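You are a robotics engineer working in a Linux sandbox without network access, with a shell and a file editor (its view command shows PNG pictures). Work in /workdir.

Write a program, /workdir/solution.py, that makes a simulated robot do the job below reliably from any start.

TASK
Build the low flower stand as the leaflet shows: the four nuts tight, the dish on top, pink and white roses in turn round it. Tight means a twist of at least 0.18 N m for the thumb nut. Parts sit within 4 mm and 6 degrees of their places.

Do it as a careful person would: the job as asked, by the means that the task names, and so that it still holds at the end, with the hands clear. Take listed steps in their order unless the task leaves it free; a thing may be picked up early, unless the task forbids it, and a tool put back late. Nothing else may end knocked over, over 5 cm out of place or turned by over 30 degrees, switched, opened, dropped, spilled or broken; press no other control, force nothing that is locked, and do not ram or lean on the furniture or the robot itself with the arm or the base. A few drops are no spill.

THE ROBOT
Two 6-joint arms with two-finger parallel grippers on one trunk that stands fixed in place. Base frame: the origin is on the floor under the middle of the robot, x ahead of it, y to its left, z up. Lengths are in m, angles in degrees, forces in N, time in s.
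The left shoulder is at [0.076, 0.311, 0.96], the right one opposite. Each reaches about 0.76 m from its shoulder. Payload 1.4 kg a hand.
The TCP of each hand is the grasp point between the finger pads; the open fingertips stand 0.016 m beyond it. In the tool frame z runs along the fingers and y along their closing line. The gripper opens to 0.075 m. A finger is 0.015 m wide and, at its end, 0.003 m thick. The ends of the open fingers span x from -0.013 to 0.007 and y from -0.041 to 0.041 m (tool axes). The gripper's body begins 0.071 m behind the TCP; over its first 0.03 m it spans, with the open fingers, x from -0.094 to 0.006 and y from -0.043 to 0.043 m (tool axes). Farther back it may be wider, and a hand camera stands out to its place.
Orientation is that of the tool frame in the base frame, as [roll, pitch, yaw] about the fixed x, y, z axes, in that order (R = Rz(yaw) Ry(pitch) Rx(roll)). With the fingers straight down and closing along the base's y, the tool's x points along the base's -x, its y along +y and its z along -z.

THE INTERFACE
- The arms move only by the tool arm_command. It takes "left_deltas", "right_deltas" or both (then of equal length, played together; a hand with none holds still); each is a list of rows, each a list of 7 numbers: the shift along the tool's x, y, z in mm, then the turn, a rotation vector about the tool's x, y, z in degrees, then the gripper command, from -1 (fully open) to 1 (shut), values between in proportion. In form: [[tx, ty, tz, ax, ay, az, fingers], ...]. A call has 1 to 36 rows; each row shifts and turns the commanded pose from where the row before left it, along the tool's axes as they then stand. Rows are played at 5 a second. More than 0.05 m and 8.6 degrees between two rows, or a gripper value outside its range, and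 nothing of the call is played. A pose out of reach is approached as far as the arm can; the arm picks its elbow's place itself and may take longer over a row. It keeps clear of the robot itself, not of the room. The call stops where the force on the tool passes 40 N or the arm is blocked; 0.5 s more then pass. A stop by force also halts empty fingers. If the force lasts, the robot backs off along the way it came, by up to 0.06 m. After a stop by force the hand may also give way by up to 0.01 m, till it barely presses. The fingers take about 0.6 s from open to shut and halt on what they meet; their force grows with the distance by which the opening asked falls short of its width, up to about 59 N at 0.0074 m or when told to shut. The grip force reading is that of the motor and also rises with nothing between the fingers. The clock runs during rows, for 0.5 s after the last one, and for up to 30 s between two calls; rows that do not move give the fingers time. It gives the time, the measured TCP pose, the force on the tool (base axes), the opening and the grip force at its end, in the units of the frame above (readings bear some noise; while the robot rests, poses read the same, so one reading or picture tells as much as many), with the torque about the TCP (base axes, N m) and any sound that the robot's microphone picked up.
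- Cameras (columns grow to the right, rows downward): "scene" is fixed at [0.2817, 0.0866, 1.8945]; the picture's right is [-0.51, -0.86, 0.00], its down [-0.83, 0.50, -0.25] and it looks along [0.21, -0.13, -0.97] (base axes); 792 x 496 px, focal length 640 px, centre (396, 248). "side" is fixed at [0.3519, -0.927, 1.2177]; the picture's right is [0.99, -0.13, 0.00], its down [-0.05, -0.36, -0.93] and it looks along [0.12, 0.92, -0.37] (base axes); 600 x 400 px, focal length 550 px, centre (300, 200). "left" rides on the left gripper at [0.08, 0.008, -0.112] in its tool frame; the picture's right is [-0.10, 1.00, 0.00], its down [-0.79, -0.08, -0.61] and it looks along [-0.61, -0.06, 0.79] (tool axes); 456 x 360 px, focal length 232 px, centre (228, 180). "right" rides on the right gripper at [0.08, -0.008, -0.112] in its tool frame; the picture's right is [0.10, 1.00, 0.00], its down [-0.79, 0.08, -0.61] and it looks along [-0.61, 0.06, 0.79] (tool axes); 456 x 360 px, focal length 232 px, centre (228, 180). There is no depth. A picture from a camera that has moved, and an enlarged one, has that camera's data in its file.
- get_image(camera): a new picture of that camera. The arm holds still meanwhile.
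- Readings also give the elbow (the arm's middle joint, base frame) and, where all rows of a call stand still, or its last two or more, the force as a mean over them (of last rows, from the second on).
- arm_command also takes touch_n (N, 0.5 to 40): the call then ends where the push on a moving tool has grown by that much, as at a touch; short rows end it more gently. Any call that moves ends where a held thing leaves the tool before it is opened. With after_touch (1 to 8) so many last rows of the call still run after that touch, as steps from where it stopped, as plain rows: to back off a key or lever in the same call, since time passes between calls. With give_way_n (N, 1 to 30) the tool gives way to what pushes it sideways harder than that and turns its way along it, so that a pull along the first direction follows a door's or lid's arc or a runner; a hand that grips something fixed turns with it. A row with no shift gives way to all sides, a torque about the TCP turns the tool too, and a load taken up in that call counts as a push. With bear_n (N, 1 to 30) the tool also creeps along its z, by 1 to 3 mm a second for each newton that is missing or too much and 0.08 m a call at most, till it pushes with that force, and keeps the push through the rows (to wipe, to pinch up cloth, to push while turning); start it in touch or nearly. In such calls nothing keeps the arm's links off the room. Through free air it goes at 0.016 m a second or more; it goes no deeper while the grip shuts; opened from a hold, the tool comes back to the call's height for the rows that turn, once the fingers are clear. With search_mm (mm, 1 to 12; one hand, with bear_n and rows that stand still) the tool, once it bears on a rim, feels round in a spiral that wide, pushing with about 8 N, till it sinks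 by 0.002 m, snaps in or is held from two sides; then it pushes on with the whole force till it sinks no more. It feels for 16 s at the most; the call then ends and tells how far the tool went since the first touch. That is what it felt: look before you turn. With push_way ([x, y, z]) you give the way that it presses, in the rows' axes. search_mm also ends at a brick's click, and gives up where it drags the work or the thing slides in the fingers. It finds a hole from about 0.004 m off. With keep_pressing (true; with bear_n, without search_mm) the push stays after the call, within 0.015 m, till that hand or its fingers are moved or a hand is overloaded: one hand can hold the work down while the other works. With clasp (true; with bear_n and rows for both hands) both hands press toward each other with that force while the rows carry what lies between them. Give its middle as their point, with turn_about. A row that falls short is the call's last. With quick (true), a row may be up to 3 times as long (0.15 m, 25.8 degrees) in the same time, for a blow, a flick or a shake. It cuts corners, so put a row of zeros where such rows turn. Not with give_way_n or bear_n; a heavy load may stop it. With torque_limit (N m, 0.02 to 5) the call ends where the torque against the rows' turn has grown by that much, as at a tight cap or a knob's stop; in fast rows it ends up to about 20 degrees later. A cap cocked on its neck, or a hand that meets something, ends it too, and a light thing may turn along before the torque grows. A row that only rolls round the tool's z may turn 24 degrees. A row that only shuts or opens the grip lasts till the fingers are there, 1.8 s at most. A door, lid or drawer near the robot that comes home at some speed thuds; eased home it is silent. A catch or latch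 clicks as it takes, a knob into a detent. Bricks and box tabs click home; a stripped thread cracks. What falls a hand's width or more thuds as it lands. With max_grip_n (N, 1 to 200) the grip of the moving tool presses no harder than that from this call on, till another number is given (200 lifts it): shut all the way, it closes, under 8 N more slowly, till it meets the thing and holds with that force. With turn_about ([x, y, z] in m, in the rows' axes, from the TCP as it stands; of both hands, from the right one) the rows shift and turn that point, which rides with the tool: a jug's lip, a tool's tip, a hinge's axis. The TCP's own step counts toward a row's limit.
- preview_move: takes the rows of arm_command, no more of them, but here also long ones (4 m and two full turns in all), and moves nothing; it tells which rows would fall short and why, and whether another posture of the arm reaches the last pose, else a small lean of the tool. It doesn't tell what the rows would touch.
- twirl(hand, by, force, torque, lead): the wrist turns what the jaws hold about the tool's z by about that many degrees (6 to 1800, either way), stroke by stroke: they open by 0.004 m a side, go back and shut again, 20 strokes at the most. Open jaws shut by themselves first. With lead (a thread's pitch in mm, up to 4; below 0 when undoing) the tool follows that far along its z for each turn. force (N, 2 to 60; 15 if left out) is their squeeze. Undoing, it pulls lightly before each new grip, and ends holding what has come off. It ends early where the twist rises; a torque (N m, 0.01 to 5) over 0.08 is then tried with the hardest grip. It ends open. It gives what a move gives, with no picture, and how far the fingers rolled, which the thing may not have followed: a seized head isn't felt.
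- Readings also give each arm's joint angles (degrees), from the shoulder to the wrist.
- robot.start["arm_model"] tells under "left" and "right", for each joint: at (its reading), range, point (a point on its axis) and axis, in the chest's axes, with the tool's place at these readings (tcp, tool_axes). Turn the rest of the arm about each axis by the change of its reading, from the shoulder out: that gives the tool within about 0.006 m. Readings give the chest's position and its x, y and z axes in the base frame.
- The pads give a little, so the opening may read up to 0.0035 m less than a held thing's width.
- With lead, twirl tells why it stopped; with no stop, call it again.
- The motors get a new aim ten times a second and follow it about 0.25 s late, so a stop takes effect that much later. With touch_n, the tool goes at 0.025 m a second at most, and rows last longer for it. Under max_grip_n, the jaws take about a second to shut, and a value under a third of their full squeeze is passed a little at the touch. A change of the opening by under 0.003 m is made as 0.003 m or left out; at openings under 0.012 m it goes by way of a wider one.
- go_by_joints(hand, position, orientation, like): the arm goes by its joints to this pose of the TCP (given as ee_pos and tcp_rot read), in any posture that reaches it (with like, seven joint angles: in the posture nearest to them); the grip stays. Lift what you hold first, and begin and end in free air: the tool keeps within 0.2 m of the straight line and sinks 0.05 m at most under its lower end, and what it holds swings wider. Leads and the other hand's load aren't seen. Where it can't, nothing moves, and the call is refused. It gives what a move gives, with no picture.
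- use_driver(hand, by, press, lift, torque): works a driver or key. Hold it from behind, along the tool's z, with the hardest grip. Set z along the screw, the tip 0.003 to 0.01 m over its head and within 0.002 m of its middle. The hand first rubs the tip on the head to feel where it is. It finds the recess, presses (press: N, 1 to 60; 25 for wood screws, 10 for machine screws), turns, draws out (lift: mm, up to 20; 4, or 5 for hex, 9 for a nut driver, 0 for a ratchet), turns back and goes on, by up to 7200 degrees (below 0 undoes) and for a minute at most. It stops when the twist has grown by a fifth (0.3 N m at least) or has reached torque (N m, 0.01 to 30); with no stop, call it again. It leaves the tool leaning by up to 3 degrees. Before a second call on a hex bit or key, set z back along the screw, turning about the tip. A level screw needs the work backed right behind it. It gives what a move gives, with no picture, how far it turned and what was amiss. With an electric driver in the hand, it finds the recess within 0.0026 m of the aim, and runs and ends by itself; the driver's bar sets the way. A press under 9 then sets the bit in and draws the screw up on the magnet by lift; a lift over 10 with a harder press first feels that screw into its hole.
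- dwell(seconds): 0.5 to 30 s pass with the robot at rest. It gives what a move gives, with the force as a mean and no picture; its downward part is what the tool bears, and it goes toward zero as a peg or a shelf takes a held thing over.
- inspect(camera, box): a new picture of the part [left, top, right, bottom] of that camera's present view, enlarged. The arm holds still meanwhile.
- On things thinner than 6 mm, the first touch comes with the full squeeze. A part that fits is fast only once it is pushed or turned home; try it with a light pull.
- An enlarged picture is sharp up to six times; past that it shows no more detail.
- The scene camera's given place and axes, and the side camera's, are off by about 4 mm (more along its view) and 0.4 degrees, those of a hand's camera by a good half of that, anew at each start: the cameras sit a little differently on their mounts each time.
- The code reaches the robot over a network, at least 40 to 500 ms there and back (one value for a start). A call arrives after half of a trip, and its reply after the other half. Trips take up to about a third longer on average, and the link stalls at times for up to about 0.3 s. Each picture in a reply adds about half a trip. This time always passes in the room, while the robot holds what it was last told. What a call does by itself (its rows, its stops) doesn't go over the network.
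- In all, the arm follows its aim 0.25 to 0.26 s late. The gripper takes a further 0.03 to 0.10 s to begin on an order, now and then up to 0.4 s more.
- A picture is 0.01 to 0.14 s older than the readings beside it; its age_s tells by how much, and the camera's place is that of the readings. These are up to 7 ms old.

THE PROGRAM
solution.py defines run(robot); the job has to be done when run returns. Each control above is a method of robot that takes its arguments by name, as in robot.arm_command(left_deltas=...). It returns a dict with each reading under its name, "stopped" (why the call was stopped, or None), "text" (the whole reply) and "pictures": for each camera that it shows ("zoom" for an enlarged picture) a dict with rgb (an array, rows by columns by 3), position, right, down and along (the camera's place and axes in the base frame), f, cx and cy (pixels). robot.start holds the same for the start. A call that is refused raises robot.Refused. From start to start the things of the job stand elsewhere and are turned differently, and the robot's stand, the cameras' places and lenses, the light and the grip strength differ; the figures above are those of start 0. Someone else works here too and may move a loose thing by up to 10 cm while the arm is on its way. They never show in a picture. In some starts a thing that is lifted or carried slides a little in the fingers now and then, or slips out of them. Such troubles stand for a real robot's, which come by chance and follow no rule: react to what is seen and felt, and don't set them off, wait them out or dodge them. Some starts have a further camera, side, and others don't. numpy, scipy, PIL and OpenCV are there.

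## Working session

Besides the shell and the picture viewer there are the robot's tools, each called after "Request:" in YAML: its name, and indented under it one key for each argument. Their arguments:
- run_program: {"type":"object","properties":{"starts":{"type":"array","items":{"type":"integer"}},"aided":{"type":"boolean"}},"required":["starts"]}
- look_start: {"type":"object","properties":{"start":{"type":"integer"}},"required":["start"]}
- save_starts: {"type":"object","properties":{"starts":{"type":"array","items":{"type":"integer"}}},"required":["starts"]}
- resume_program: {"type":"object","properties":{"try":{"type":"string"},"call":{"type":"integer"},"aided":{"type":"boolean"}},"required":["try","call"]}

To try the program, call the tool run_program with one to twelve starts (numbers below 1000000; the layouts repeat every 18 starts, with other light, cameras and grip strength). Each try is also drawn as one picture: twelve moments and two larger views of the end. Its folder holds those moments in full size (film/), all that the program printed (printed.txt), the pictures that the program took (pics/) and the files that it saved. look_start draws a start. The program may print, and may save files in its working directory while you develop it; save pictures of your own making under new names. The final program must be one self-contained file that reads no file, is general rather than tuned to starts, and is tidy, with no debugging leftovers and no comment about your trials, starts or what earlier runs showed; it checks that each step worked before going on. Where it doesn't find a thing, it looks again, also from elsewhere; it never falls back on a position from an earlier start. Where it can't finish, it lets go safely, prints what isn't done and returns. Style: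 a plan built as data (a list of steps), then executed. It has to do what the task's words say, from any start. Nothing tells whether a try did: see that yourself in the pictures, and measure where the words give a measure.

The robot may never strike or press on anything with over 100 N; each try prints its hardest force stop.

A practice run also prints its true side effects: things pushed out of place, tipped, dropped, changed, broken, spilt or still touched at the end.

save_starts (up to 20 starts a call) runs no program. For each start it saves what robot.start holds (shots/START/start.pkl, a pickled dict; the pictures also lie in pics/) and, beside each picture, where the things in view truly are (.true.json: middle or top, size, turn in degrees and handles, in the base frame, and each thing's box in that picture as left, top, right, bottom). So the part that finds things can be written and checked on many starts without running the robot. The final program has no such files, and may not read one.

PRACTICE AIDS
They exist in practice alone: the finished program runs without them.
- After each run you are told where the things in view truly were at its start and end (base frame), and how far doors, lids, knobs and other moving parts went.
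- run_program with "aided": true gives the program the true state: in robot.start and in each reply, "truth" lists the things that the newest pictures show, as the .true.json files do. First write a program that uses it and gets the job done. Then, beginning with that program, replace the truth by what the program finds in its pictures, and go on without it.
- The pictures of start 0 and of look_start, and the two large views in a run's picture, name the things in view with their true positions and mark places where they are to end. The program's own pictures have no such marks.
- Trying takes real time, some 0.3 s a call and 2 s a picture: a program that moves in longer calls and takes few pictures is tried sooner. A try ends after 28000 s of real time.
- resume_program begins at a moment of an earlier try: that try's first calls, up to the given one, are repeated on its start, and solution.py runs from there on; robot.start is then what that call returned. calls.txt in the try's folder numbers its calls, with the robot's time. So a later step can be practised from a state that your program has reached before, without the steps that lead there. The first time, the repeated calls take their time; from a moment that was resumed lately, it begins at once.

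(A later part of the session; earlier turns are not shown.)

Request:
run_program:
  starts: [65,66,67,68,69,70,71,72,73,74,75,76]

```text
start 65: the program ran to its end; ended at 2563 s after 1143 calls; force stops 0; side effects: none; picture: runs/039_start65/film.png
truly, at the start (base frame, m): gilt post middle [0.554, 0.175, 0.84], turned -76.0 degrees; gilt post middle [0.501, 0.162, 0.84], turned -76.0 degrees; gilt post middle [0.449, 0.149, 0.84], turned -76.0 degrees; gilt post middle [0.396, 0.136, 0.84], turned -76.0 degrees; gilt top plate middle [0.687, 0.334, 0.751], turned -106.0 degrees; flower dish middle [0.638, -0.204, 0.792], turned -96.0 degrees; pink silk rose middle [0.471, -0.183, 0.776], turned -82.0 degrees; white silk rose middle [0.412, -0.191, 0.776], turned -82.0 degrees; pink silk rose middle [0.479, -0.243, 0.776], turned -82.0 degrees; white silk rose middle [0.419, -0.251, 0.776], turned -82.0 degrees; pink silk rose middle [0.487, -0.302, 0.776], turned -82.0 degrees; white silk rose middle [0.427, -0.31, 0.776], turned -82.0 degrees; pink silk rose middle [0.495, -0.362, 0.776], turned -82.0 degrees; white silk rose middle [0.435, -0.37, 0.776], turned -82.0 degrees; thumb nut middle [0.47, 0.254, 0.751], turned -111.0 degrees; thumb nut middle [0.399, 0.347, 0.751], turned -87.0 degrees
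truly, at the end (base frame, m): gilt post middle [0.474, 0.066, 0.836], turned -93.0 degrees; gilt post middle [0.474, -0.066, 0.836], turned -92.0 degrees; gilt post middle [0.606, 0.066, 0.836], turned -90.0 degrees; gilt post middle [0.606, -0.066, 0.836], turned 0.0 degrees; gilt top plate middle [0.539, 0.001, 0.925], turned 180.0 degrees; flower dish middle [0.538, 0.001, 0.969], turned -90.0 degrees; pink silk rose middle [0.592, 0.022, 0.979], turned -141.0 degrees; white silk rose middle [0.561, 0.054, 0.979], turned -23.0 degrees; pink silk rose middle [0.516, 0.054, 0.979], turned -37.0 degrees; white silk rose middle [0.484, 0.023, 0.979], turned 60.0 degrees; pink silk rose middle [0.484, -0.022, 0.979], turned 37.0 degrees; white silk rose middle [0.516, -0.053, 0.979], turned -29.0 degrees; pink silk rose middle [0.561, -0.053, 0.979], turned 51.0 degrees; white silk rose middle [0.592, -0.021, 0.979], turned 60.0 degrees; thumb nut middle [0.474, -0.066, 0.928], turned -127.0 degrees; thumb nut middle [0.606, 0.066, 0.928], turned -122.0 degrees

start 66: the program ran to its end; ended at 2427 s after 1073 calls; force stops 0; side effects: none; picture: runs/039_start66/film.png
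truly, at the start (base frame, m): gilt post middle [0.633, 0.186, 0.84], turned -91.0 degrees; gilt post middle [0.579, 0.187, 0.84], turned -91.0 degrees; gilt post middle [0.525, 0.188, 0.84], turned -91.0 degrees; gilt post middle [0.471, 0.189, 0.84], turned -91.0 degrees; gilt top plate middle [0.64, 0.335, 0.751], turned -95.0 degrees; flower dish middle [0.634, -0.228, 0.792], turned -86.0 degrees; pink silk rose middle [0.479, -0.163, 0.776], turned -101.0 degrees; white silk rose middle [0.42, -0.151, 0.776], turned -101.0 degrees; pink silk rose middle [0.468, -0.222, 0.776], turned -101.0 degrees; white silk rose middle [0.409, -0.21, 0.776], turned -101.0 degrees; pink silk rose middle [0.456, -0.281, 0.776], turned -101.0 degrees; white silk rose middle [0.397, -0.269, 0.776], turned -101.0 degrees; pink silk rose middle [0.445, -0.34, 0.776], turned -101.0 degrees; white silk rose middle [0.386, -0.328, 0.776], turned -101.0 degrees; thumb nut middle [0.399, 0.328, 0.751], turned -120.0 degrees; thumb nut middle [0.462, 0.369, 0.751], turned -92.0 degrees
truly, at the end (base frame, m): gilt post middle [0.475, 0.067, 0.836], turned -92.0 degrees; gilt post middle [0.472, -0.064, 0.836], turned -93.0 degrees; gilt post middle [0.607, 0.065, 0.836], turned -91.0 degrees; gilt post middle [0.604, -0.066, 0.836], turned -92.0 degrees; gilt top plate middle [0.539, 0.0, 0.925], turned -91.0 degrees; flower dish middle [0.538, 0.0, 0.969], turned -45.0 degrees; pink silk rose middle [0.592, 0.021, 0.979], turned -147.0 degrees; white silk rose middle [0.56, 0.053, 0.979], turned -53.0 degrees; pink silk rose middle [0.56, -0.053, 0.979], turned -150.0 degrees; white silk rose middle [0.592, -0.022, 0.979], turned 15.0 degrees; pink silk rose middle [0.485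, -0.021, 0.979], turned -151.0 degrees; white silk rose middle [0.516, -0.054, 0.979], turned 156.0 degrees; pink silk rose middle [0.516, 0.053, 0.979], turned -70.0 degrees; white silk rose middle [0.485, 0.023, 0.979], turned 44.0 degrees; thumb nut middle [0.607, 0.065, 0.928], turned -129.0 degrees; thumb nut middle [0.472, -0.064, 0.928], turned -124.0 degrees
Trouble: the dish has slipped out of the fingers

start 67: the program ran to its end; ended at 3003 s after 1068 calls; force stops 0; side effects: none; picture: runs/039_start67/film.png
truly, at the start (base frame, m): gilt post middle [0.636, 0.161, 0.84], turned -99.0 degrees; gilt post middle [0.583, 0.17, 0.84], turned -99.0 degrees; gilt post middle [0.529, 0.179, 0.84], turned -99.0 degrees; gilt post middle [0.476, 0.188, 0.84], turned -99.0 degrees; gilt top plate middle [0.639, 0.336, 0.751], turned -89.0 degrees; flower dish middle [0.624, -0.233, 0.792], turned -101.0 degrees; pink silk rose middle [0.473, -0.154, 0.776], turned -100.0 degrees; white silk rose middle [0.414, -0.143, 0.776], turned -100.0 degrees; pink silk rose middle [0.463, -0.213, 0.776], turned -100.0 degrees; white silk rose middle [0.404, -0.202, 0.776], turned -100.0 degrees; pink silk rose middle [0.452, -0.272, 0.776], turned -100.0 degrees; white silk rose middle [0.393, -0.261, 0.776], turned -100.0 degrees; pink silk rose middle [0.442, -0.331, 0.776], turned -100.0 degrees; white silk rose middle [0.383, -0.321, 0.776], turned -100.0 degrees; thumb nut middle [0.371, 0.261, 0.751], turned -122.0 degrees; thumb nut middle [0.494, 0.408, 0.751], turned -102.0 degrees
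truly, at the end (base frame, m): gilt post middle [0.474, -0.066, 0.836], turned -93.0 degrees; gilt post middle [0.474, 0.066, 0.836], turned -92.0 degrees; gilt post middle [0.606, -0.066, 0.836], turned -92.0 degrees; gilt post middle [0.606, 0.066, 0.836], turned -92.0 degrees; gilt top plate middle [0.539, -0.001, 0.925], turned -90.0 degrees; flower dish middle [0.538, -0.001, 0.969], turned -88.0 degrees; pink silk rose middle [0.591, 0.023, 0.979], turned -148.0 degrees; white silk rose middle [0.56, 0.053, 0.979], turned -51.0 degrees; pink silk rose middle [0.563, -0.054, 0.979], turned -140.0 degrees; white silk rose middle [0.593, -0.021, 0.979], turned -120.0 degrees; pink silk rose middle [0.486, -0.025, 0.979], turned -149.0 degrees; white silk rose middle [0.518, -0.055, 0.979], turned 159.0 degrees; pink silk rose middle [0.515, 0.052, 0.979], turned -73.0 degrees; white silk rose middle [0.484, 0.02, 0.979], turned 53.0 degrees; thumb nut middle [0.606, 0.066, 0.928], turned -169.0 degrees; thumb nut middle [0.606, -0.066, 0.928], turned -92.0 degrees

start 68: the program ran to its end; ended at 2526 s after 1118 calls; force stops 0; side effects: none; picture: runs/039_start68/film.png
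truly, at the start (base frame, m): gilt post middle [0.527, 0.225, 0.84], turned -49.0 degrees; gilt post middle [0.487, 0.189, 0.84], turned -49.0 degrees; gilt post middle [0.446, 0.153, 0.84], turned -49.0 degrees; gilt post middle [0.405, 0.118, 0.84], turned -49.0 degrees; gilt top plate middle [0.436, 0.355, 0.751], turned -56.0 degrees; flower dish middle [0.727, -0.112, 0.792], turned -20.0 degrees; pink silk rose middle [0.528, -0.166, 0.776], turned -35.0 degrees; white silk rose middle [0.494, -0.215, 0.776], turned -35.0 degrees; pink silk rose middle [0.577, -0.2, 0.776], turned -35.0 degrees; white silk rose middle [0.543, -0.25, 0.776], turned -35.0 degrees; pink silk rose middle [0.627, -0.234, 0.776], turned -35.0 degrees; white silk rose middle [0.593, -0.284, 0.776], turned -35.0 degrees; pink silk rose middle [0.676, -0.268, 0.776], turned -35.0 degrees; white silk rose middle [0.642, -0.318, 0.776], turned -35.0 degrees; thumb nut middle [0.32, 0.114, 0.751], turned -40.0 degrees; thumb nut middle [0.252, 0.178, 0.751], turned -35.0 degrees
truly, at the end (base frame, m): gilt post middle [0.43, 0.028, 0.836], turned -48.0 degrees; gilt post middle [0.616, 0.028, 0.836], turned -47.0 degrees; gilt post middle [0.523, -0.065, 0.836], turned -135.0 degrees; gilt post middle [0.523, 0.121, 0.836], turned -48.0 degrees; gilt top plate middle [0.522, 0.028, 0.925], turned -135.0 degrees; flower dish middle [0.522, 0.029, 0.969], turned -1.0 degrees; pink silk rose middle [0.574, 0.005, 0.979], turned -9.0 degrees; white silk rose middle [0.576, 0.049, 0.979], turned -39.0 degrees; pink silk rose middle [0.545, 0.082, 0.979], turned 51.0 degrees; white silk rose middle [0.501, 0.083, 0.979], turned 21.0 degrees; pink silk rose middle [0.468, 0.052, 0.979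], turned 36.0 degrees; white silk rose middle [0.467, 0.007, 0.979], turned 96.0 degrees; pink silk rose middle [0.498, -0.024, 0.979], turned -16.0 degrees; white silk rose middle [0.543, -0.025, 0.979], turned 21.0 degrees; thumb nut middle [0.523, -0.064, 0.928], turned -18.0 degrees; thumb nut middle [0.523, 0.121, 0.928], turned 47.0 degrees
Trouble: the nut is not where it was
Trouble: the nut is not where it was
Trouble: the nut is not where it was
Trouble: the nut is not where it was

start 69: the program ran to its end; ended at 2949 s after 1159 calls; force stops 0; side effects: none; picture: runs/039_start69/film.png
truly, at the start (base frame, m): gilt post middle [0.571, 0.155, 0.84], turned -86.0 degrees; gilt post middle [0.517, 0.151, 0.84], turned -86.0 degrees; gilt post middle [0.464, 0.147, 0.84], turned -86.0 degrees; gilt post middle [0.41, 0.143, 0.84], turned -86.0 degrees; gilt top plate middle [0.64, 0.329, 0.751], turned -79.0 degrees; flower dish middle [0.647, -0.246, 0.792], turned -93.0 degrees; pink silk rose middle [0.473, -0.131, 0.776], turned -83.0 degrees; white silk rose middle [0.413, -0.138, 0.776], turned -83.0 degrees; pink silk rose middle [0.48, -0.19, 0.776], turned -83.0 degrees; white silk rose middle [0.42, -0.197, 0.776], turned -83.0 degrees; pink silk rose middle [0.487, -0.25, 0.776], turned -83.0 degrees; white silk rose middle [0.428, -0.257, 0.776], turned -83.0 degrees; pink silk rose middle [0.494, -0.309, 0.776], turned -83.0 degrees; white silk rose middle [0.435, -0.317, 0.776], turned -83.0 degrees; thumb nut middle [0.363, 0.22, 0.751], turned -123.0 degrees; thumb nut middle [0.485, 0.395, 0.751], turned -58.0 degrees
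truly, at the end (base frame, m): gilt post middle [0.474, -0.066, 0.836], turned -93.0 degrees; gilt post middle [0.474, 0.066, 0.836], turned -91.0 degrees; gilt post middle [0.606, -0.066, 0.836], turned -90.0 degrees; gilt post middle [0.606, 0.066, 0.836], turned -91.0 degrees; gilt top plate middle [0.54, 0.0, 0.925], turned -90.0 degrees; flower dish middle [0.539, 0.0, 0.969], turned -90.0 degrees; pink silk rose middle [0.592, 0.022, 0.979], turned -158.0 degrees; white silk rose middle [0.56, 0.054, 0.979], turned -46.0 degrees; pink silk rose middle [0.562, -0.054, 0.979], turned 0.0 degrees; white silk rose middle [0.592, -0.022, 0.979], turned 31.0 degrees; pink silk rose middle [0.515, 0.052, 0.979], turned -75.0 degrees; white silk rose middle [0.485, 0.022, 0.979], turned 60.0 degrees; pink silk rose middle [0.485, -0.023, 0.979], turned -15.0 degrees; white silk rose middle [0.517, -0.054, 0.979], turned -30.0 degrees; thumb nut middle [0.606, 0.066, 0.928], turned -163.0 degrees; thumb nut middle [0.474, -0.066, 0.928], turned -70.0 degrees

start 70: the program ran to its end; ended at 1197 s after 623 calls; force stops 0; side effects: none; picture: runs/039_start70/film.png
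truly, at the start (base frame, m): gilt post middle [0.701, 0.221, 0.84], turned -85.0 degrees; gilt post middle [0.647, 0.216, 0.84], turned -85.0 degrees; gilt post middle [0.594, 0.211, 0.84], turned -85.0 degrees; gilt post middle [0.54, 0.206, 0.84], turned -85.0 degrees; gilt top plate middle [0.648, 0.366, 0.751], turned -102.0 degrees; flower dish middle [0.65, -0.13, 0.792], turned -89.0 degrees; pink silk rose middle [0.495, -0.113, 0.776], turned -110.0 degrees; white silk rose middle [0.438, -0.092, 0.776], turned -110.0 degrees; pink silk rose middle [0.474, -0.169, 0.776], turned -110.0 degrees; white silk rose middle [0.417, -0.148, 0.776], turned -110.0 degrees; pink silk rose middle [0.453, -0.225, 0.776], turned -110.0 degrees; white silk rose middle [0.397, -0.204, 0.776], turned -110.0 degrees; pink silk rose middle [0.432, -0.281, 0.776], turned -110.0 degrees; white silk rose middle [0.376, -0.26, 0.776], turned -110.0 degrees; thumb nut middle [0.394, 0.371, 0.751], turned -127.0 degrees; thumb nut middle [0.458, 0.405, 0.751], turned -60.0 degrees
truly, at the end (base frame, m): gilt post middle [0.701, 0.221, 0.84], turned -85.0 degrees; gilt post middle [0.606, -0.016, 0.836], turned -90.0 degrees; gilt post middle [0.424, 0.508, 0.746], turned -90.0 degrees; gilt post middle [0.606, 0.116, 0.836], turned -90.0 degrees; gilt top plate middle [0.648, 0.366, 0.751], turned -102.0 degrees; flower dish middle [0.65, -0.13, 0.792], turned -89.0 degrees; pink silk rose middle [0.495, -0.113, 0.776], turned -110.0 degrees; white silk rose middle [0.438, -0.092, 0.776], turned -110.0 degrees; pink silk rose middle [0.474, -0.169, 0.776], turned -110.0 degrees; white silk rose middle [0.417, -0.148, 0.776], turned -110.0 degrees; pink silk rose middle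 [0.453, -0.225, 0.776], turned -110.0 degrees; white silk rose middle [0.397, -0.204, 0.776], turned -110.0 degrees; pink silk rose middle [0.432, -0.281, 0.776], turned -110.0 degrees; white silk rose middle [0.376, -0.26, 0.776], turned -110.0 degrees; thumb nut middle [0.394, 0.371, 0.751], turned -127.0 degrees; thumb nut middle [0.458, 0.405, 0.751], turned -60.0 degrees
Trouble: the post does not go into its socket
Trouble: the post does not go into its socket
Trouble: the post does not come to rest over its place
Trouble: the left arm finds no clear way
Trouble: the post is not between the fingers
Trouble: the post is not between the fingers
Trouble: the post is not between the fingers
Trouble: the post is not between the fingers
Trouble: the post is not between the fingers
Trouble: the post is not between the fingers
Trouble: the post is not between the fingers
Trouble: the post is not between the fingers
FAILED post 3

start 71: the program ran to its end; ended at 2902 s after 1158 calls; force stops 0; side effects: none; picture: runs/039_start71/film.png
truly, at the start (base frame, m): gilt post middle [0.564, 0.162, 0.84], turned -96.0 degrees; gilt post middle [0.51, 0.168, 0.84], turned -96.0 degrees; gilt post middle [0.457, 0.173, 0.84], turned -96.0 degrees; gilt post middle [0.403, 0.178, 0.84], turned -96.0 degrees; gilt top plate middle [0.677, 0.325, 0.751], turned -101.0 degrees; flower dish middle [0.637, -0.209, 0.792], turned -84.0 degrees; pink silk rose middle [0.493, -0.164, 0.776], turned -94.0 degrees; white silk rose middle [0.433, -0.159, 0.776], turned -94.0 degrees; pink silk rose middle [0.489, -0.224, 0.776], turned -94.0 degrees; white silk rose middle [0.429, -0.219, 0.776], turned -94.0 degrees; pink silk rose middle [0.485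, -0.283, 0.776], turned -94.0 degrees; white silk rose middle [0.425, -0.279, 0.776], turned -94.0 degrees; pink silk rose middle [0.48, -0.343, 0.776], turned -94.0 degrees; white silk rose middle [0.42, -0.339, 0.776], turned -94.0 degrees; thumb nut middle [0.371, 0.292, 0.751], turned -88.0 degrees; thumb nut middle [0.447, 0.354, 0.751], turned -76.0 degrees
truly, at the end (base frame, m): gilt post middle [0.474, 0.066, 0.836], turned -92.0 degrees; gilt post middle [0.474, -0.066, 0.836], turned 177.0 degrees; gilt post middle [0.606, 0.066, 0.836], turned -92.0 degrees; gilt post middle [0.606, -0.066, 0.836], turned -91.0 degrees; gilt top plate middle [0.54, 0.0, 0.925], turned -179.0 degrees; flower dish middle [0.539, -0.001, 0.969], turned -90.0 degrees; pink silk rose middle [0.593, 0.021, 0.979], turned -149.0 degrees; white silk rose middle [0.562, 0.053, 0.979], turned -52.0 degrees; pink silk rose middle [0.562, -0.054, 0.979], turned -128.0 degrees; white silk rose middle [0.594, -0.022, 0.979], turned 15.0 degrees; pink silk rose middle [0.486, -0.022, 0.979], turned -15.0 degrees; white silk rose middle [0.518, -0.054, 0.979], turned -53.0 degrees; pink silk rose middle [0.517, 0.053, 0.979], turned -75.0 degrees; white silk rose middle [0.486, 0.022, 0.979], turned 59.0 degrees; thumb nut middle [0.606, -0.066, 0.928], turned -114.0 degrees; thumb nut middle [0.606, 0.066, 0.928], turned -80.0 degrees
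Trouble: the post's foot is not seen to hang free
Trouble: the plate is not where it was

start 72: the program ran to its end; ended at 2636 s after 1063 calls; force stops 0; side effects: none; picture: runs/039_start72/film.png
truly, at the start (base frame, m): gilt post middle [0.706, 0.147, 0.84], turned -105.0 degrees; gilt post middle [0.654, 0.161, 0.84], turned -105.0 degrees; gilt post middle [0.601, 0.175, 0.84], turned -105.0 degrees; gilt post middle [0.549, 0.188, 0.84], turned -105.0 degrees; gilt top plate middle [0.651, 0.359, 0.751], turned -97.0 degrees; flower dish middle [0.657, -0.215, 0.792], turned -105.0 degrees; pink silk rose middle [0.425, -0.165, 0.776], turned -79.0 degrees; white silk rose middle [0.367, -0.176, 0.776], turned -79.0 degrees; pink silk rose middle [0.437, -0.223, 0.776], turned -79.0 degrees; white silk rose middle [0.378, -0.235, 0.776], turned -79.0 degrees; pink silk rose middle [0.449, -0.282, 0.776], turned -79.0 degrees; white silk rose middle [0.39, -0.294, 0.776], turned -79.0 degrees; pink silk rose middle [0.461, -0.341, 0.776], turned -79.0 degrees; white silk rose middle [0.402, -0.353, 0.776], turned -79.0 degrees; thumb nut middle [0.398, 0.273, 0.751], turned -77.0 degrees; thumb nut middle [0.508, 0.386, 0.751], turned -116.0 degrees
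truly, at the end (base frame, m): gilt post middle [0.474, 0.066, 0.836], turned -91.0 degrees; gilt post middle [0.474, -0.066, 0.836], turned -91.0 degrees; gilt post middle [0.606, 0.066, 0.836], turned -91.0 degrees; gilt post middle [0.605, -0.066, 0.836], turned -90.0 degrees; gilt top plate middle [0.54, -0.001, 0.925], turned -180.0 degrees; flower dish middle [0.539, -0.001, 0.969], turned -92.0 degrees; pink silk rose middle [0.594, 0.02, 0.979], turned -151.0 degrees; white silk rose middle [0.564, 0.052, 0.979], turned -25.0 degrees; pink silk rose middle [0.519, 0.054, 0.979], turned -55.0 degrees; white silk rose middle [0.486, 0.023, 0.979], turned 50.0 degrees; pink silk rose middle [0.486, -0.02, 0.979], turned -16.0 degrees; white silk rose middle [0.516, -0.053, 0.979], turned -25.0 degrees; pink silk rose middle [0.56, -0.054, 0.979], turned 29.0 degrees; white silk rose middle [0.593, -0.024, 0.979], turned 36.0 degrees; thumb nut middle [0.606, 0.066, 0.928], turned -98.0 degrees; thumb nut middle [0.475, 0.065, 0.928], turned -97.0 degrees

start 73: the program ran to its end; ended at 2932 s after 1059 calls; force stops 0; side effects: none; picture: runs/039_start73/film.png
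truly, at the start (base frame, m): gilt post middle [0.608, 0.16, 0.84], turned -85.0 degrees; gilt post middle [0.555, 0.155, 0.84], turned -85.0 degrees; gilt post middle [0.501, 0.151, 0.84], turned -85.0 degrees; gilt post middle [0.447, 0.146, 0.84], turned -85.0 degrees; gilt top plate middle [0.664, 0.331, 0.751], turned -104.0 degrees; flower dish middle [0.637, -0.203, 0.792], turned -97.0 degrees; pink silk rose middle [0.489, -0.199, 0.776], turned -105.0 degrees; white silk rose middle [0.431, -0.183, 0.776], turned -105.0 degrees; pink silk rose middle [0.473, -0.257, 0.776], turned -105.0 degrees; white silk rose middle [0.415, -0.241, 0.776], turned -105.0 degrees; pink silk rose middle [0.457, -0.314, 0.776], turned -105.0 degrees; white silk rose middle [0.399, -0.298, 0.776], turned -105.0 degrees; pink silk rose middle [0.441, -0.372, 0.776], turned -105.0 degrees; white silk rose middle [0.383, -0.356, 0.776], turned -105.0 degrees; thumb nut middle [0.376, 0.232, 0.751], turned -104.0 degrees; thumb nut middle [0.398, 0.376, 0.751], turned -85.0 degrees
truly, at the end (base frame, m): gilt post middle [0.474, -0.066, 0.836], turned -93.0 degrees; gilt post middle [0.474, 0.066, 0.836], turned -92.0 degrees; gilt post middle [0.606, -0.066, 0.836], turned -90.0 degrees; gilt post middle [0.606, 0.066, 0.836], turned -91.0 degrees; gilt top plate middle [0.54, 0.0, 0.925], turned -179.0 degrees; flower dish middle [0.54, 0.0, 0.969], turned -93.0 degrees; pink silk rose middle [0.594, 0.02, 0.979], turned -145.0 degrees; white silk rose middle [0.565, 0.052, 0.979], turned -55.0 degrees; pink silk rose middle [0.559, -0.055, 0.979], turned -153.0 degrees; white silk rose middle [0.415, -0.241, 0.776], turned -121.0 degrees; pink silk rose middle [0.485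, -0.02, 0.979], turned -146.0 degrees; white silk rose middle [0.516, -0.053, 0.979], turned 157.0 degrees; pink silk rose middle [0.52, 0.054, 0.979], turned -83.0 degrees; white silk rose middle [0.488, 0.025, 0.979], turned 50.0 degrees; thumb nut middle [0.606, 0.066, 0.928], turned -133.0 degrees; thumb nut middle [0.474, 0.066, 0.928], turned -69.0 degrees
Trouble: the rose has slipped out of the fingers
Trouble: no arm can bring a rose to its place
Trouble: no arm can bring a rose to its place
Trouble: no arm can bring a rose to its place
Trouble: no arm can bring a rose to its place
Trouble: no arm can bring a rose to its place
Trouble: no arm can bring a rose to its place
Trouble: no arm can bring a rose to its place
FAILED the white rose in hole 8

start 74: the program ran to its end; ended at 2583 s after 1127 calls; force stops 0; side effects: none; picture: runs/039_start74/film.png
truly, at the start (base frame, m): gilt post middle [0.644, 0.158, 0.84], turned -98.0 degrees; gilt post middle [0.591, 0.165, 0.84], turned -98.0 degrees; gilt post middle [0.537, 0.173, 0.84], turned -98.0 degrees; gilt post middle [0.484, 0.18, 0.84], turned -98.0 degrees; gilt top plate middle [0.719, 0.33, 0.751], turned -77.0 degrees; flower dish middle [0.646, -0.225, 0.792], turned -105.0 degrees; pink silk rose middle [0.48, -0.153, 0.776], turned -91.0 degrees; white silk rose middle [0.42, -0.153, 0.776], turned -91.0 degrees; pink silk rose middle [0.479, -0.213, 0.776], turned -91.0 degrees; white silk rose middle [0.419, -0.213, 0.776], turned -91.0 degrees; pink silk rose middle [0.478, -0.273, 0.776], turned -91.0 degrees; white silk rose middle [0.418, -0.273, 0.776], turned -91.0 degrees; pink silk rose middle [0.478, -0.333, 0.776], turned -91.0 degrees;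 white silk rose middle [0.418, -0.333, 0.776], turned -91.0 degrees; thumb nut middle [0.367, 0.275, 0.751], turned -90.0 degrees; thumb nut middle [0.436, 0.386, 0.751], turned -100.0 degrees
truly, at the end (base frame, m): gilt post middle [0.474, 0.066, 0.836], turned -93.0 degrees; gilt post middle [0.474, -0.066, 0.836], turned -92.0 degrees; gilt post middle [0.606, 0.066, 0.836], turned -92.0 degrees; gilt post middle [0.606, -0.066, 0.836], turned -91.0 degrees; gilt top plate middle [0.539, 0.001, 0.925], turned -90.0 degrees; flower dish middle [0.538, 0.001, 0.969], turned -89.0 degrees; pink silk rose middle [0.592, 0.023, 0.979], turned -149.0 degrees; white silk rose middle [0.559, 0.055, 0.979], turned -51.0 degrees; pink silk rose middle [0.562, -0.052, 0.979], turned 1.0 degrees; white silk rose middle [0.593, -0.021, 0.979], turned 22.0 degrees; pink silk rose middle [0.516, 0.054, 0.979], turned -67.0 degrees; white silk rose middle [0.485, 0.023, 0.979], turned 53.0 degrees; pink silk rose middle [0.484, -0.023, 0.979], turned -14.0 degrees; white silk rose middle [0.517, -0.053, 0.979], turned -30.0 degrees; thumb nut middle [0.606, -0.066, 0.928], turned -88.0 degrees; thumb nut middle [0.606, 0.066, 0.928], turned -109.0 degrees

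start 75: the program ran to its end; ended at 2723 s after 1163 calls; force stops 0; side effects: none; picture: runs/039_start75/film.png
truly, at the start (base frame, m): gilt post middle [0.71, 0.162, 0.84], turned -92.0 degrees; gilt post middle [0.656, 0.164, 0.84], turned -92.0 degrees; gilt post middle [0.602, 0.166, 0.84], turned -92.0 degrees; gilt post middle [0.548, 0.167, 0.84], turned -92.0 degrees; gilt top plate middle [0.642, 0.316, 0.751], turned -74.0 degrees; flower dish middle [0.631, -0.189, 0.792], turned -90.0 degrees; pink silk rose middle [0.508, -0.219, 0.776], turned -107.0 degrees; white silk rose middle [0.451, -0.201, 0.776], turned -107.0 degrees; pink silk rose middle [0.49, -0.276, 0.776], turned -107.0 degrees; white silk rose middle [0.433, -0.258, 0.776], turned -107.0 degrees; pink silk rose middle [0.472, -0.333, 0.776], turned -107.0 degrees; white silk rose middle [0.415, -0.315, 0.776], turned -107.0 degrees; pink silk rose middle [0.454, -0.39, 0.776], turned -107.0 degrees; white silk rose middle [0.397, -0.372, 0.776], turned -107.0 degrees; thumb nut middle [0.405, 0.194, 0.751], turned -52.0 degrees; thumb nut middle [0.353, 0.275, 0.751], turned -93.0 degrees
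truly, at the end (base frame, m): gilt post middle [0.474, 0.066, 0.836], turned -92.0 degrees; gilt post middle [0.474, -0.066, 0.836], turned -92.0 degrees; gilt post middle [0.606, 0.066, 0.836], turned -91.0 degrees; gilt post middle [0.606, -0.066, 0.836], turned -90.0 degrees; gilt top plate middle [0.539, 0.0, 0.925], turned -90.0 degrees; flower dish middle [0.539, -0.001, 0.969], turned -90.0 degrees; pink silk rose middle [0.593, 0.021, 0.979], turned -143.0 degrees; white silk rose middle [0.56, 0.053, 0.979], turned -67.0 degrees; pink silk rose middle [0.562, -0.054, 0.979], turned -150.0 degrees; white silk rose middle [0.593, -0.022, 0.979], turned -121.0 degrees; pink silk rose middle [0.486, -0.023, 0.979], turned -143.0 degrees; white silk rose middle [0.517, -0.054, 0.979], turned -52.0 degrees; pink silk rose middle [0.516, 0.053, 0.979], turned -67.0 degrees; white silk rose middle [0.486, 0.021, 0.979], turned 58.0 degrees; thumb nut middle [0.606, -0.065, 0.928], turned -17.0 degrees; thumb nut middle [0.606, 0.066, 0.928], turned -150.0 degrees
Trouble: the plate has slipped out of the fingers

start 76: the program ran to its end; ended at 2747 s after 1142 calls; force stops 0; side effects: none; picture: runs/039_start76/film.png
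truly, at the start (base frame, m): gilt post middle [0.639, 0.169, 0.84], turned -80.0 degrees; gilt post middle [0.586, 0.16, 0.84], turned -80.0 degrees; gilt post middle [0.533, 0.15, 0.84], turned -80.0 degrees; gilt post middle [0.48, 0.141, 0.84], turned -80.0 degrees; gilt top plate middle [0.669, 0.364, 0.751], turned -94.0 degrees; flower dish middle [0.642, -0.183, 0.792], turned -94.0 degrees; pink silk rose middle [0.491, -0.137, 0.776], turned -99.0 degrees; white silk rose middle [0.432, -0.127, 0.776], turned -99.0 degrees; pink silk rose middle [0.481, -0.196, 0.776], turned -99.0 degrees; white silk rose middle [0.422, -0.186, 0.776], turned -99.0 degrees; pink silk rose middle [0.471, -0.255, 0.776], turned -99.0 degrees; white silk rose middle [0.412, -0.245, 0.776], turned -99.0 degrees; pink silk rose middle [0.462, -0.314, 0.776], turned -99.0 degrees; white silk rose middle [0.402, -0.305, 0.776], turned -99.0 degrees; thumb nut middle [0.447, 0.241, 0.751], turned -101.0 degrees; thumb nut middle [0.402, 0.308, 0.751], turned -81.0 degrees
truly, at the end (base frame, m): gilt post middle [0.474, 0.066, 0.836], turned -92.0 degrees; gilt post middle [0.474, -0.066, 0.836], turned -93.0 degrees; gilt post middle [0.606, 0.065, 0.836], turned -91.0 degrees; gilt post middle [0.605, -0.066, 0.836], turned -91.0 degrees; gilt top plate middle [0.539, 0.0, 0.925], turned 180.0 degrees; flower dish middle [0.538, 0.0, 0.969], turned -90.0 degrees; pink silk rose middle [0.592, 0.022, 0.979], turned -171.0 degrees; white silk rose middle [0.56, 0.053, 0.979], turned -122.0 degrees; pink silk rose middle [0.561, -0.053, 0.979], turned -120.0 degrees; white silk rose middle [0.592, -0.022, 0.979], turned 15.0 degrees; pink silk rose middle [0.485, -0.023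, 0.979], turned -143.0 degrees; white silk rose middle [0.516, -0.054, 0.979], turned 158.0 degrees; pink silk rose middle [0.516, 0.054, 0.979], turned -76.0 degrees; white silk rose middle [0.484, 0.021, 0.979], turned -120.0 degrees; thumb nut middle [0.605, -0.066, 0.928], turned -96.0 degrees; thumb nut middle [0.606, 0.065, 0.928], turned -100.0 degrees
Trouble: the plate is not where it was
```

```bash
cd /workdir/runs; grep -n "TROUBLE\|DONE\|FAILED\|SLID\|SEARCH\|RELAY\|!!\|fetch" 039_start70/log.txt | cut -c1-200; echo; grep -n "TROUBLE\|FAILED\|SLID\|SEARCH\|RELAY\|!!\|identify" 039_start73/log.txt | cut -c1-200
```

```text
40:[28 58] DONE finding the things 58
44:[36 67] fetch post left 1.1 [0.53 0.21 0.75] 61
102:[68 142] DONE post 1 84
107:[79 161] fetch post left 1.09 [0.58 0.21 0.75] 61
257:[144 322] TROUBLE the post does not go into its socket 
270:[162 356] SLID 0.0385
425:[221 495] TROUBLE the post does not go into its socket 
440:[239 532] SLID 0.0275
661:[331 745] TROUBLE the post does not come to rest over its place 
664:[342 762] RELAY post [0.44 0.42 0.75] 90
669:[351 786] TROUBLE the left arm finds no clear way 
671:[359 787] RELAY post [0.32 0.48 0.75] 90
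682:[376 813] SEARCH post scene [0.   0.84] (array([0.42, 0.51, 0.75]), 89)
683:[376 813] fetch post left 0.65 [0.64 0.22 0.75] 64
746:[411 893] DONE post 2 752
751:[422 913] fetch post left -0.3 [0.42 0.51 0.75] 139
765:[432 939] RELAY post [0.32 0.51 0.75] 90
776:[449 958] SEARCH post scene [0.   0.85] (array([0.33, 0.5 , 0.76]), 85)
777:[449 958] fetch post left 0.7 [0.33 0.5  0.76] 73
789:[457 977] TROUBLE the post is not between the fingers 
793:[469 987] fetch post left 0.68 [0.33 0.5  0.76] 73
805:[477 1004] TROUBLE the post is not between the fingers 
811:[491 1015] SEARCH post scene [0.   0.85] (array([0.33, 0.5 , 0.76]), 85)
812:[491 1015] fetch post left 0.6 [0.33 0.5  0.76] 73
826:[501 1039] TROUBLE the post is not between the fingers 
832:[515 1049] SEARCH post scene [0.   0.85] (array([0.33, 0.5 , 0.76]), 85)
833:[515 1049] fetch post left 0.31 [0.33 0.5  0.76] 73
845:[523 1068] TROUBLE the post is not between the fingers 
849:[535 1078] fetch post left 0.66 [0.33 0.5  0.76] 73
861:[543 1095] TROUBLE the post is not between the fingers 
867:[557 1106] SEARCH post scene [0.   0.85] (array([0.33, 0.5 , 0.76]), 85)
868:[557 1106] fetch post left 0.51 [0.33 0.5  0.76] 73
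880:[565 1124] TROUBLE the post is not between the fingers 
886:[579 1134] SEARCH post scene [0.   0.85] (array([0.33, 0.5 , 0.76]), 85)
887:[579 1134] fetch post left 0.42 [0.33 0.5  0.76] 73
899:[587 1153] TROUBLE the post is not between the fingers 
905:[601 1163] SEARCH post scene [0.   0.85] (array([0.33, 0.5 , 0.76]), 85)
906:[601 1163] fetch post left 0.47 [0.33 0.5  0.76] 73
919:[610 1185] TROUBLE the post is not between the fingers 
920:[610 1185] FAILED post 3
927:[621 1192] SEARCH post scene [0.   0.85] (array([0.33, 0.5 , 0.76]), 85)

1535:[1018 2854]   !! arm_command stopped in row 8 (right hand): the held thing left the tool; the commanded pose is now the measured one {}
1536:[1018 2854] TROUBLE the rose has slipped out of the fingers 
1539:[1026 2868]   identify (304, 411) 0.0 [(0.39, 80), (0.22, 65), (0.21, 67)]
1541:[1027 2868]   identify (492, 289) 0.004 []
1543:[1028 2868]   identify (407, 261) 0.0 [(0.68, 81)]
1545:[1029 2868]   identify (535, 285) 0.004 []
1547:[1030 2868]   identify (451, 291) 0.016 [(0.32, 64), (0.26, 66), (0.19, 68)]
1549:[1031 2868]   identify (593, 96) 0.0 [(0.45, 68), (0.41, 64), (0.22, 68), (0.19, 180), (0.17, 65)]
1550:[1031 2868] SEARCH rose scene [0.   0.39 0.   0.68 0.   0.32 0.45] (array([ 0.52, -0.07,  0.74]), 81)
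1552:[1031 2868] TROUBLE no arm can bring a rose to its place 
1555:[1035 2883] TROUBLE no arm can bring a rose to its place 
1558:[1039 2891] TROUBLE no arm can bring a rose to its place 
1561:[1043 2899] TROUBLE no arm can bring a rose to its place 
1564:[1047 2906] TROUBLE no arm can bring a rose to its place 
1567:[1051 2914] TROUBLE no arm can bring a rose to its place 
1570:[1055 2922] TROUBLE no arm can bring a rose to its place 
1571:[1055 2922] FAILED the white rose in hole 8
```

View /workdir/runs/039_start70/film.png

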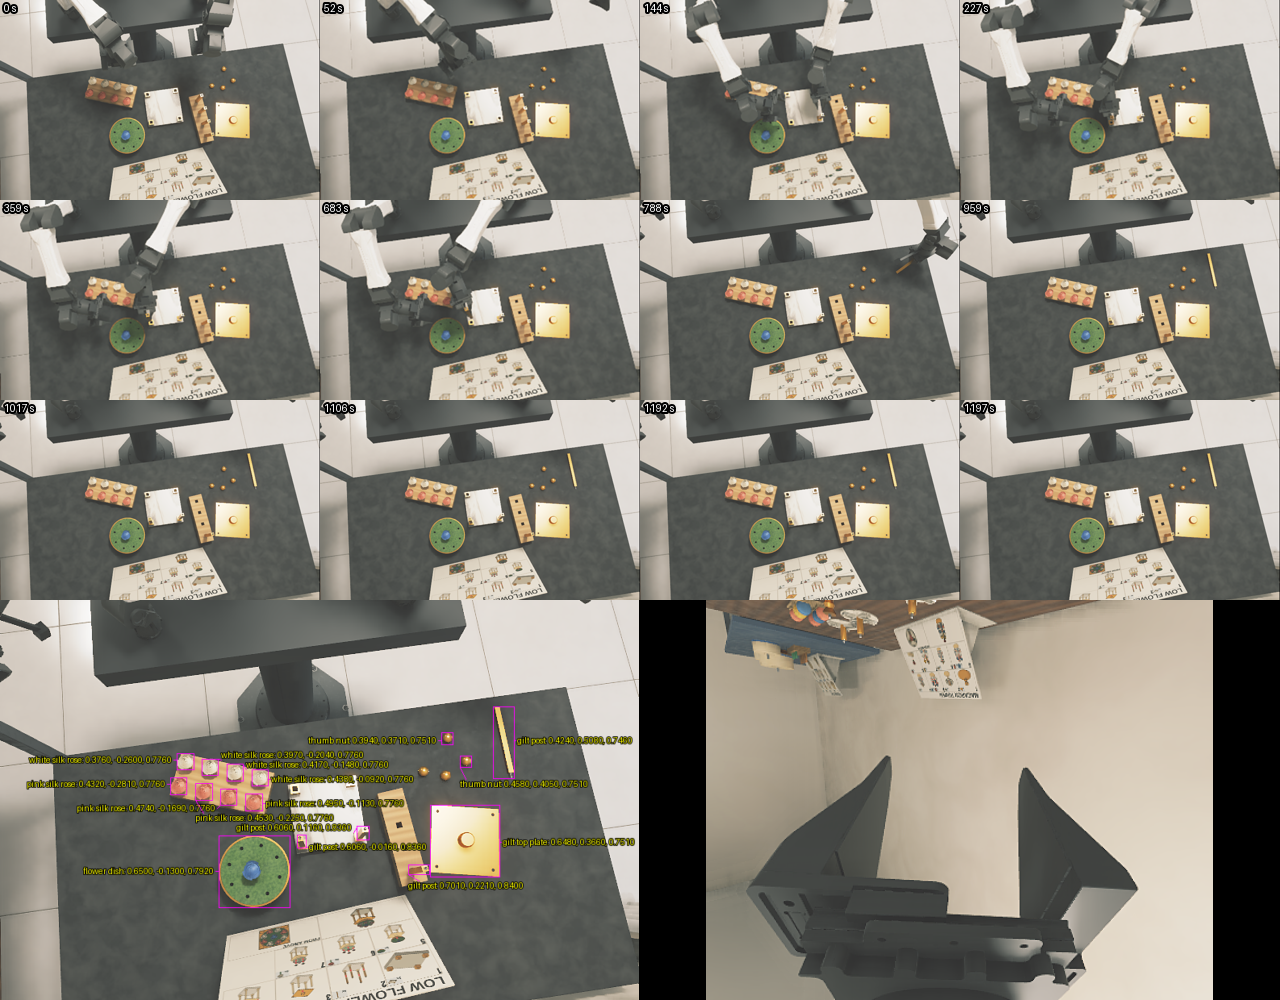

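```bash
cd /workdir/runs; sed -n 103,275p 039_start70/log.txt | grep -v "settle\|  stand\|lock " | cut -c1-230
```

```text
[68 142] CHECKPOINT post 2
[69 144] route left 0 0.04 [24.3 30. ]
[71 152] route right 0 0 [30. 30.]
[75 161]   closer rose rack 240 271 [ 0. -0. -0. -0.  0.  0.]
[79 161] fetch post left 1.09 [0.58 0.21 0.75] 61
[81 165] route left 0 0.04 [30.   24.47]
[83 172] look [('post rack', [(111, 111)], array([ 0.4 ,  0.21, -0.  ,  0.  , -0.  ,  0.18])), ('post', [(127, 121)], array([-0.29, -0.  , -0.  , -0.09, -0.19,  0.06]))]
[85 175] look [('post rack', [(112, 111)], array([-0.23,  0.23, -0.  ,  0.  , -0.  , -0.06])), ('post', [(112, 109)], array([ 0.03,  0.15, -0.  ,  0.02,  0.13, -0.27]))]
[87 178] shut 0.0113 54.4 [ 0.17 -0.25 -0.05 -0.24  0.07  0.14]
[88 185] lifted 0.0111 54.3
[89 186] route left 0.12 0.04 [17.66 16.  ]
[90 191] watch -0.51 2.21
[90 191] route right 0 0 [30. 30.]
[91 193] route right 0 0 [30. 30.]
[93 200] slide 2.0 2.0 1.51
[94 204] watch 2.13 2.26
[95 204] slide 1.5 1.5 0.42
[97 204] SWUNG post [0.56 0.6  0.86] [ -0.07  -0.75 -11.43   0.71  -0.26  -0.44]
[97 204] look [('post', [(62, 57), (83, 72)], array([ 0.65, -0.02, -0.37, -0.02,  0.07,  0.13]))]
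[101 217]   hold post [0.85] [0. 0. 0. 0. 0. 0.]
[101 217] look [('post', [(65, 59), (76, 66)], array([ 0.12,  0.15,  0.94,  0.02, -0.23, -0.08]))]
[101 217] hover [ 0.1   0.92  2.28 -0.26 -0.15  0.16] [ 0.03 -0.16  0.08 -0.16  0.13 -0.01]
[102 226] entered [-18.58  15.88 -28.83   2.98   3.95  -0.13]
[104 230] slide -7.5 -7.5 0.36
[106 230]   hold post [0.88] [0. 0. 0. 0. 0. 0.]
[106 230] look [('post', [(63, 63), (70, 61)], array([-1.67,  0.22, -3.07,  0.06,  0.43,  0.01]))]
[108 235] slide -8.0 -8.0 0.64
[110 235]   hold post [0.88] [0. 0. 0. 0. 0. 0.]
[110 235] look [('post', [(63, 63), (68, 55)], array([-0.34,  0.19, -2.9 ,  0.03, -0.02,  0.15]))]
[113 244]   hold post [0.84] [0. 0. 0. 0. 0. 0.]
[113 244] look [('post', [(57, 55), (71, 57)], array([ 1.33, -0.09,  0.43, -0.05, -0.07, -0.01]))]
[113 244] hover [-2.93 -3.11 -2.49 -0.1   0.11  0.14] [ 0.03 -0.16  0.08 -0.16  0.13 -0.01]
[117 253]   hold post [0.9] [0. 0. 0. 0. 0. 0.]
[117 253] look [('post', [(59, 58), (75, 66)], array([ 0.12,  0.08, -0.64,  0.02, -0.06, -0.04]))]
[117 253] hover [-0.79 -0.11  0.27  0.11  0.19  0.03] [-0.11 -0.13  0.08 -0.09  0.16 -0.06]
[118 262] entered [-22.41   6.43 -31.12   2.67   4.06  -0.86]
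[120 265] slide 1.0 1.0 1.06
[122 265]   hold post [0.82] [0. 0. 0. 0. 0. 0.]
[122 265] look [('post', [(60, 58), (68, 52)], array([-0.54,  0.09, -0.83,  0.01,  0.05, -0.06]))]
[126 278]   hold post [0.88] [0. 0. 0. 0. 0. 0.]
[126 278] look [('post', [(57, 56), (83, 71)], array([ 0.37,  0.15,  1.74, -0.03, -0.05,  0.03]))]
[126 278] hover [ 0.76  1.11  1.1  -0.17 -0.17  0.1 ] [-0.05 -0.32  0.25 -0.16  0.12 -0.09]
[127 287] entered [-19.45  11.63 -26.83   2.41   3.81  -0.15]
[129 290] slide 4.0 4.0 1.08
[131 290]   hold post [0.85] [0. 0. 0. 0. 0. 0.]
[131 290] look [('post', [(63, 61), (69, 56)], array([-0.74,  0.22, -3.52,  0.05,  0.02, -0.01]))]
[133 297] slide 4.0 4.0 1.01
[135 297]   hold post [0.77] [0. 0. 0. 0. 0. 0.]
[135 297] look [('post', [(66, 59), (69, 50)], array([-0.28,  0.18, -3.73, -0.02,  0.02, -0.05]))]
[139 309]   hold post [0.78] [0. 0. 0. 0. 0. 0.]
[139 309] look [('post', [(61, 55), (76, 57)], array([ 0.48,  0.08, -0.77, -0.04, -0.03,  0.11]))]
[139 309] hover [ 0.53 -1.31  1.49 -0.15 -0.13 -0.09] [ 0.01 -0.31  0.26 -0.33  0.09 -0.09]
[140 319] entered [-20.22   7.65 -27.76   2.13   3.69  -0.55]
[142 322] slide 3.5 3.5 1.13
[144 322]   hold post [0.78] [0. 0. 0. 0. 0. 0.]
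[144 322] look [('post', [(62, 52), (68, 53)], array([-0.49,  0.14, -2.91,  0.02,  0.04, -0.04]))]
[144 322] TROUBLE the post does not go into its socket 
[148 332] route right 0 0 [30. 30.]
[151 340]   closer rose rack 144 167 [ 0.31  0.89 -0.    0.    0.    0.01]
[156 343] route left 0 0.04 [ 3.38 16.  ]
[157 345] watch -0.49 2.22
[157 345] route right 0 0 [30. 30.]
[158 346] route right 0 0 [30. 30.]
[160 354] slide 38.5 38.5 0.74
[162 356] slide 38.5 38.5 0.52
[162 356] SLID 0.0385
[163 359] watch 2.11 2.21
[164 359] slide -5.5 -5.5 0.15
```

```bash
cd /workdir/runs; sed -n 751,792p 039_start70/log.txt | cut -c1-230; sed -n 1505,1553p 039_start73/log.txt | cut -c1-230; cat /tmp/dn.py
```

```text
[422 913] fetch post left -0.3 [0.42 0.51 0.75] 139
[422 913] relay grasp left 0.76 97
[424 919] route left 0 0 [30. 30.]
[426 924] lock left 242 214 [ 5.58  0.55 -1.24  0.19 -0.19 -0.12]
[426 924]   stand 0 0 [0. 0. 0. 0. 0. 0.]
[426 924] look [('post', [(154, 152)], array([-4.05, -0.45,  2.24,  0.09,  1.25,  0.37]))]
[428 926] lock left 270 261 [ 1.19 -0.66 -0.43 -0.02 -0.08 -0.06]
[428 926]   stand 0 0 [0. 0. 0. 0. 0. 0.]
[428 926] look [('post', [(155, 152)], array([-1.83, -0.28, -0.19,  0.22, -0.35,  0.17]))]
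[429 929]    settle [-2.21 -1.68 -3.35 -0.24  0.61 -0.01]
[430 932]    settle [ 0.57 -1.07 -2.15  0.    0.07 -0.01]
[430 932] settle miss [ 0.57 -1.07 -2.15  0.    0.07 -0.01] [-0.02 -0.17 -0.08 -0.05 -0.   -0.04]
[431 933] shut 0.0108 54.2 [ 0.49 -0.39 -3.94  0.03 -0.03 -0.  ]
[432 939] lifted 0.0108 54.3
[432 939] RELAY post [0.32 0.51 0.75] 90
[433 940] route left 0 0 [30.   22.93]
[435 942] lock left 176 163 [ 0.12 -0.34  0.47 -0.14 -0.06  0.2 ]
[435 942]   stand 0 0 [0. 0. 0. 0. 0. 0.]
[435 942]   hold post [0.72] [0. 0. 0. 0. 0. 0.]
[435 942] look [('post', [(99, 75)], array([ 2.89,  0.34,  0.44,  0.28,  0.19, -0.15]))]
[436 947] sunk [ 3.74 -0.65  0.76  0.4  -0.69  0.34]
[440 953] route left 0 0 [30. 30.]
[443 958]   closer rose rack 239 271 [-0. -0. -0. -0.  0. -0.]
[448 958]   peak (623, 166) 19.6
[449 958]   identify (623, 166) 0.0 [(0.85, 85), (0.83, 92)]
[449 958] SEARCH post scene [0.   0.85] (array([0.33, 0.5 , 0.76]), 85)
[449 958] fetch post left 0.7 [0.33 0.5  0.76] 73
[451 964] route left 0 0 [30. 30.]
[453 970] lock left 259 123 [1.55 1.51 1.94 0.07 0.05 0.23]
[453 970] lock left 247 137 [ 7.85  2.09  7.23  0.87  1.66 -1.75]
[453 970]   stand 0 0 [0. 0. 0. 0. 0. 0.]
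[453 970] look [('post', [(134, 79)], array([-0.02, -5.54, -0.04, -1.45, -0.01,  1.82]))]
[455 974] lock left 223 154 [ 0.51 -1.22  0.84  0.04  0.07 -0.1 ]
[455 974]   stand 0 0 [0. 0. 0. 0. 0. 0.]
[455 974] look [('post', [(89, 41)], array([-0.39,  0.18,  0.07, -0.39, -0.01,  0.16]))]
[456 976]    settle [-0.89 -0.26 -0.16 -0.24  0.3   0.17]
[456 976] settle miss [-0.89 -0.26 -0.16 -0.24  0.3   0.17] [-0.02 -0.17 -0.08 -0.05 -0.   -0.04]
[457 977] shut 0.0 41.7 [-0.58  0.62 -0.63 -0.14  0.2   0.26]
[457 977] TROUBLE the post is not between the fingers 
[460 981] route left 0 0 [27.12 30.  ]
[464 987]   closer rose rack 238 271 [-0. -0. -0. -0.  0. -0.]
[465 987]   closer post 155 182 [ 1.17  5.31  0.    0.    0.   -2.2 ]
[998 2795]   stand 76 63 [ 0.05  0.11  0.   -0.01  0.01 -0.02]
[998 2795]   hold rose [0.54 0.54 0.54] [0. 0. 0. 0. 0. 0.]
[998 2795] look [('rose', [(19, 12), (5, 3)], array([ 0.4 ,  0.03, -0.04,  0.13,  0.24, -0.  ]))]
[998 2795] sits rose [ 0.17 -0.01  1.16 -0.5   0.38  0.91]
[1002 2802] lock right 182 103 [ 0.15 -0.25  0.06  0.03  0.04  0.05]
[1002 2802] lock right 185 112 [ 0.35 -0.75 -0.01  0.02 -0.25  0.71]
[1002 2802]   stand 119 89 [-0.04  0.25 -0.08 -0.06 -0.04 -0.02]
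[1002 2802] lock left 197 97 [ 0.04  0.11  0.06 -0.02  0.02 -0.02]
[1002 2802] lock left 197 124 [-1.29 -4.14  0.   -0.13  0.03  0.89]
[1002 2802]   stand 125 85 [ 0.02  0.17  0.02 -0.02  0.02 -0.02]
[1002 2802] look [('rose', [(15, 13), (19, 14)], array([0.19, 0.34, 1.01, 0.12, 0.42, 0.  ]))]
[1002 2802] left rose 27 34
[1002 2802] sits rose [0.19 0.34 1.01 0.12 0.42 0.  ]
[1002 2802] DONE the white rose in hole 6 188
[1002 2802] CHECKPOINT the white rose in hole 8
[1003 2808] route left 0 0 [30. 30.]
[1005 2816] route right 0 0 [17.01 30.  ]
[1007 2823] fetch rose right 0.52 [ 0.42 -0.24  0.75] 55
[1009 2829] route right 0 0 [30. 30.]
[1011 2836] lock right 560 455 [ 0.62  0.01 -0.08  0.29  0.11 -0.01]
[1011 2836]   stand 386 315 [-0.08 -0.16  0.34 -0.06  0.03  0.  ]
[1011 2836] look [('rose rack', [(96, 95)], array([-0.14, -0.33,  0.  ,  0.  , -0.  ,  0.02])), ('rose', [(26, 13)], array([-0.03, -0.09, -0.  ,  0.02, -0.1 ,  0.  ]))]
[1013 2840] lock right 366 310 [-0.48 -0.3   0.29  0.11  0.05 -0.  ]
[1013 2840]   stand 211 184 [ 0.02 -0.25  0.4  -0.06  0.03  0.02]
[1013 2840] look [('rose rack', [(98, 95)], array([ 0.25, -0.27,  0.  ,  0.  , -0.  ,  0.05])), ('rose', [(25, 14)], array([-0.1 , -0.09, -0.  ,  0.04, -0.  ,  0.  ]))]
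[1014 2844]    settle [ 2.07 -0.78  0.8  -0.22 -0.41  0.33]
[1015 2847]    settle [ 1.98 -0.19  1.02  0.06 -0.08  0.21]
[1016 2850]    settle [ 0.14  0.57 -0.21  0.14 -0.21  0.03]
[1016 2850] settle miss [ 0.14  0.57 -0.21  0.14 -0.21  0.03] [ 0.05  0.02 -0.22  0.07  0.01  0.01]
[1017 2852] shut 0.0374 7.2 [ 0.34  0.26 -0.1   0.13 -0.31  0.07]
[1018 2854]   !! arm_command stopped in row 8 (right hand): the held thing left the tool; the commanded pose is now the measured one {}
[1018 2854] TROUBLE the rose has slipped out of the fingers 
[1021 2859] route right 0 0 [15.6 30. ]
[1025 2868]   peak (304, 411) 14.4
[1026 2868]   identify (304, 411) 0.0 [(0.39, 80), (0.22, 65), (0.21, 67)]
[1026 2868]   peak (492, 289) 13.4
[1027 2868]   identify (492, 289) 0.004 []
[1027 2868]   peak (407, 261) 13.0
[1028 2868]   identify (407, 261) 0.0 [(0.68, 81)]
[1028 2868]   peak (535, 285) 12.8
[1029 2868]   identify (535, 285) 0.004 []
[1029 2868]   peak (451, 291) 12.5
[1030 2868]   identify (451, 291) 0.016 [(0.32, 64), (0.26, 66), (0.19, 68)]
[1030 2868]   peak (593, 96) 11.2
[1031 2868]   identify (593, 96) 0.0 [(0.45, 68), (0.41, 64), (0.22, 68), (0.19, 180), (0.17, 65)]
[1031 2868] SEARCH rose scene [0.   0.39 0.   0.68 0.   0.32 0.45] (array([ 0.52, -0.07,  0.74]), 81)
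[1031 2868] fetch rose right -1.0 [ 0.52 -0.07  0.74] None
[1031 2868] TROUBLE no arm can bring a rose to its place 
[1035 2883]   closer rose 24 44 [6.68 0.03 0.   0.   0.   0.01]
import sys,re
# list picture numbers with the call at which they were made
d=sys.argv[1];lo,hi=int(sys.argv[2]),int(sys.argv[3])
import glob
n=0;out=[]
for l in open(d+'/log.txt'):
    m=re.match(r'\[(\d+) \d+\] (.*)',l)
    if not m: continue
    c,t=int(m[1]),m[2]
    hit=t.startswith(('look [','fingers','survey','SWUNG')) or (t.startswith('  identify') and not t.rstrip().endswith('[]'))
    if t.startswith('slide '):
        hit=float(t.split()[2])>4
    if hit:
        n+=1
        if lo<=c<=hi: print(c,glob.glob(d+'/d%03d_*'%n),t[:90])
```

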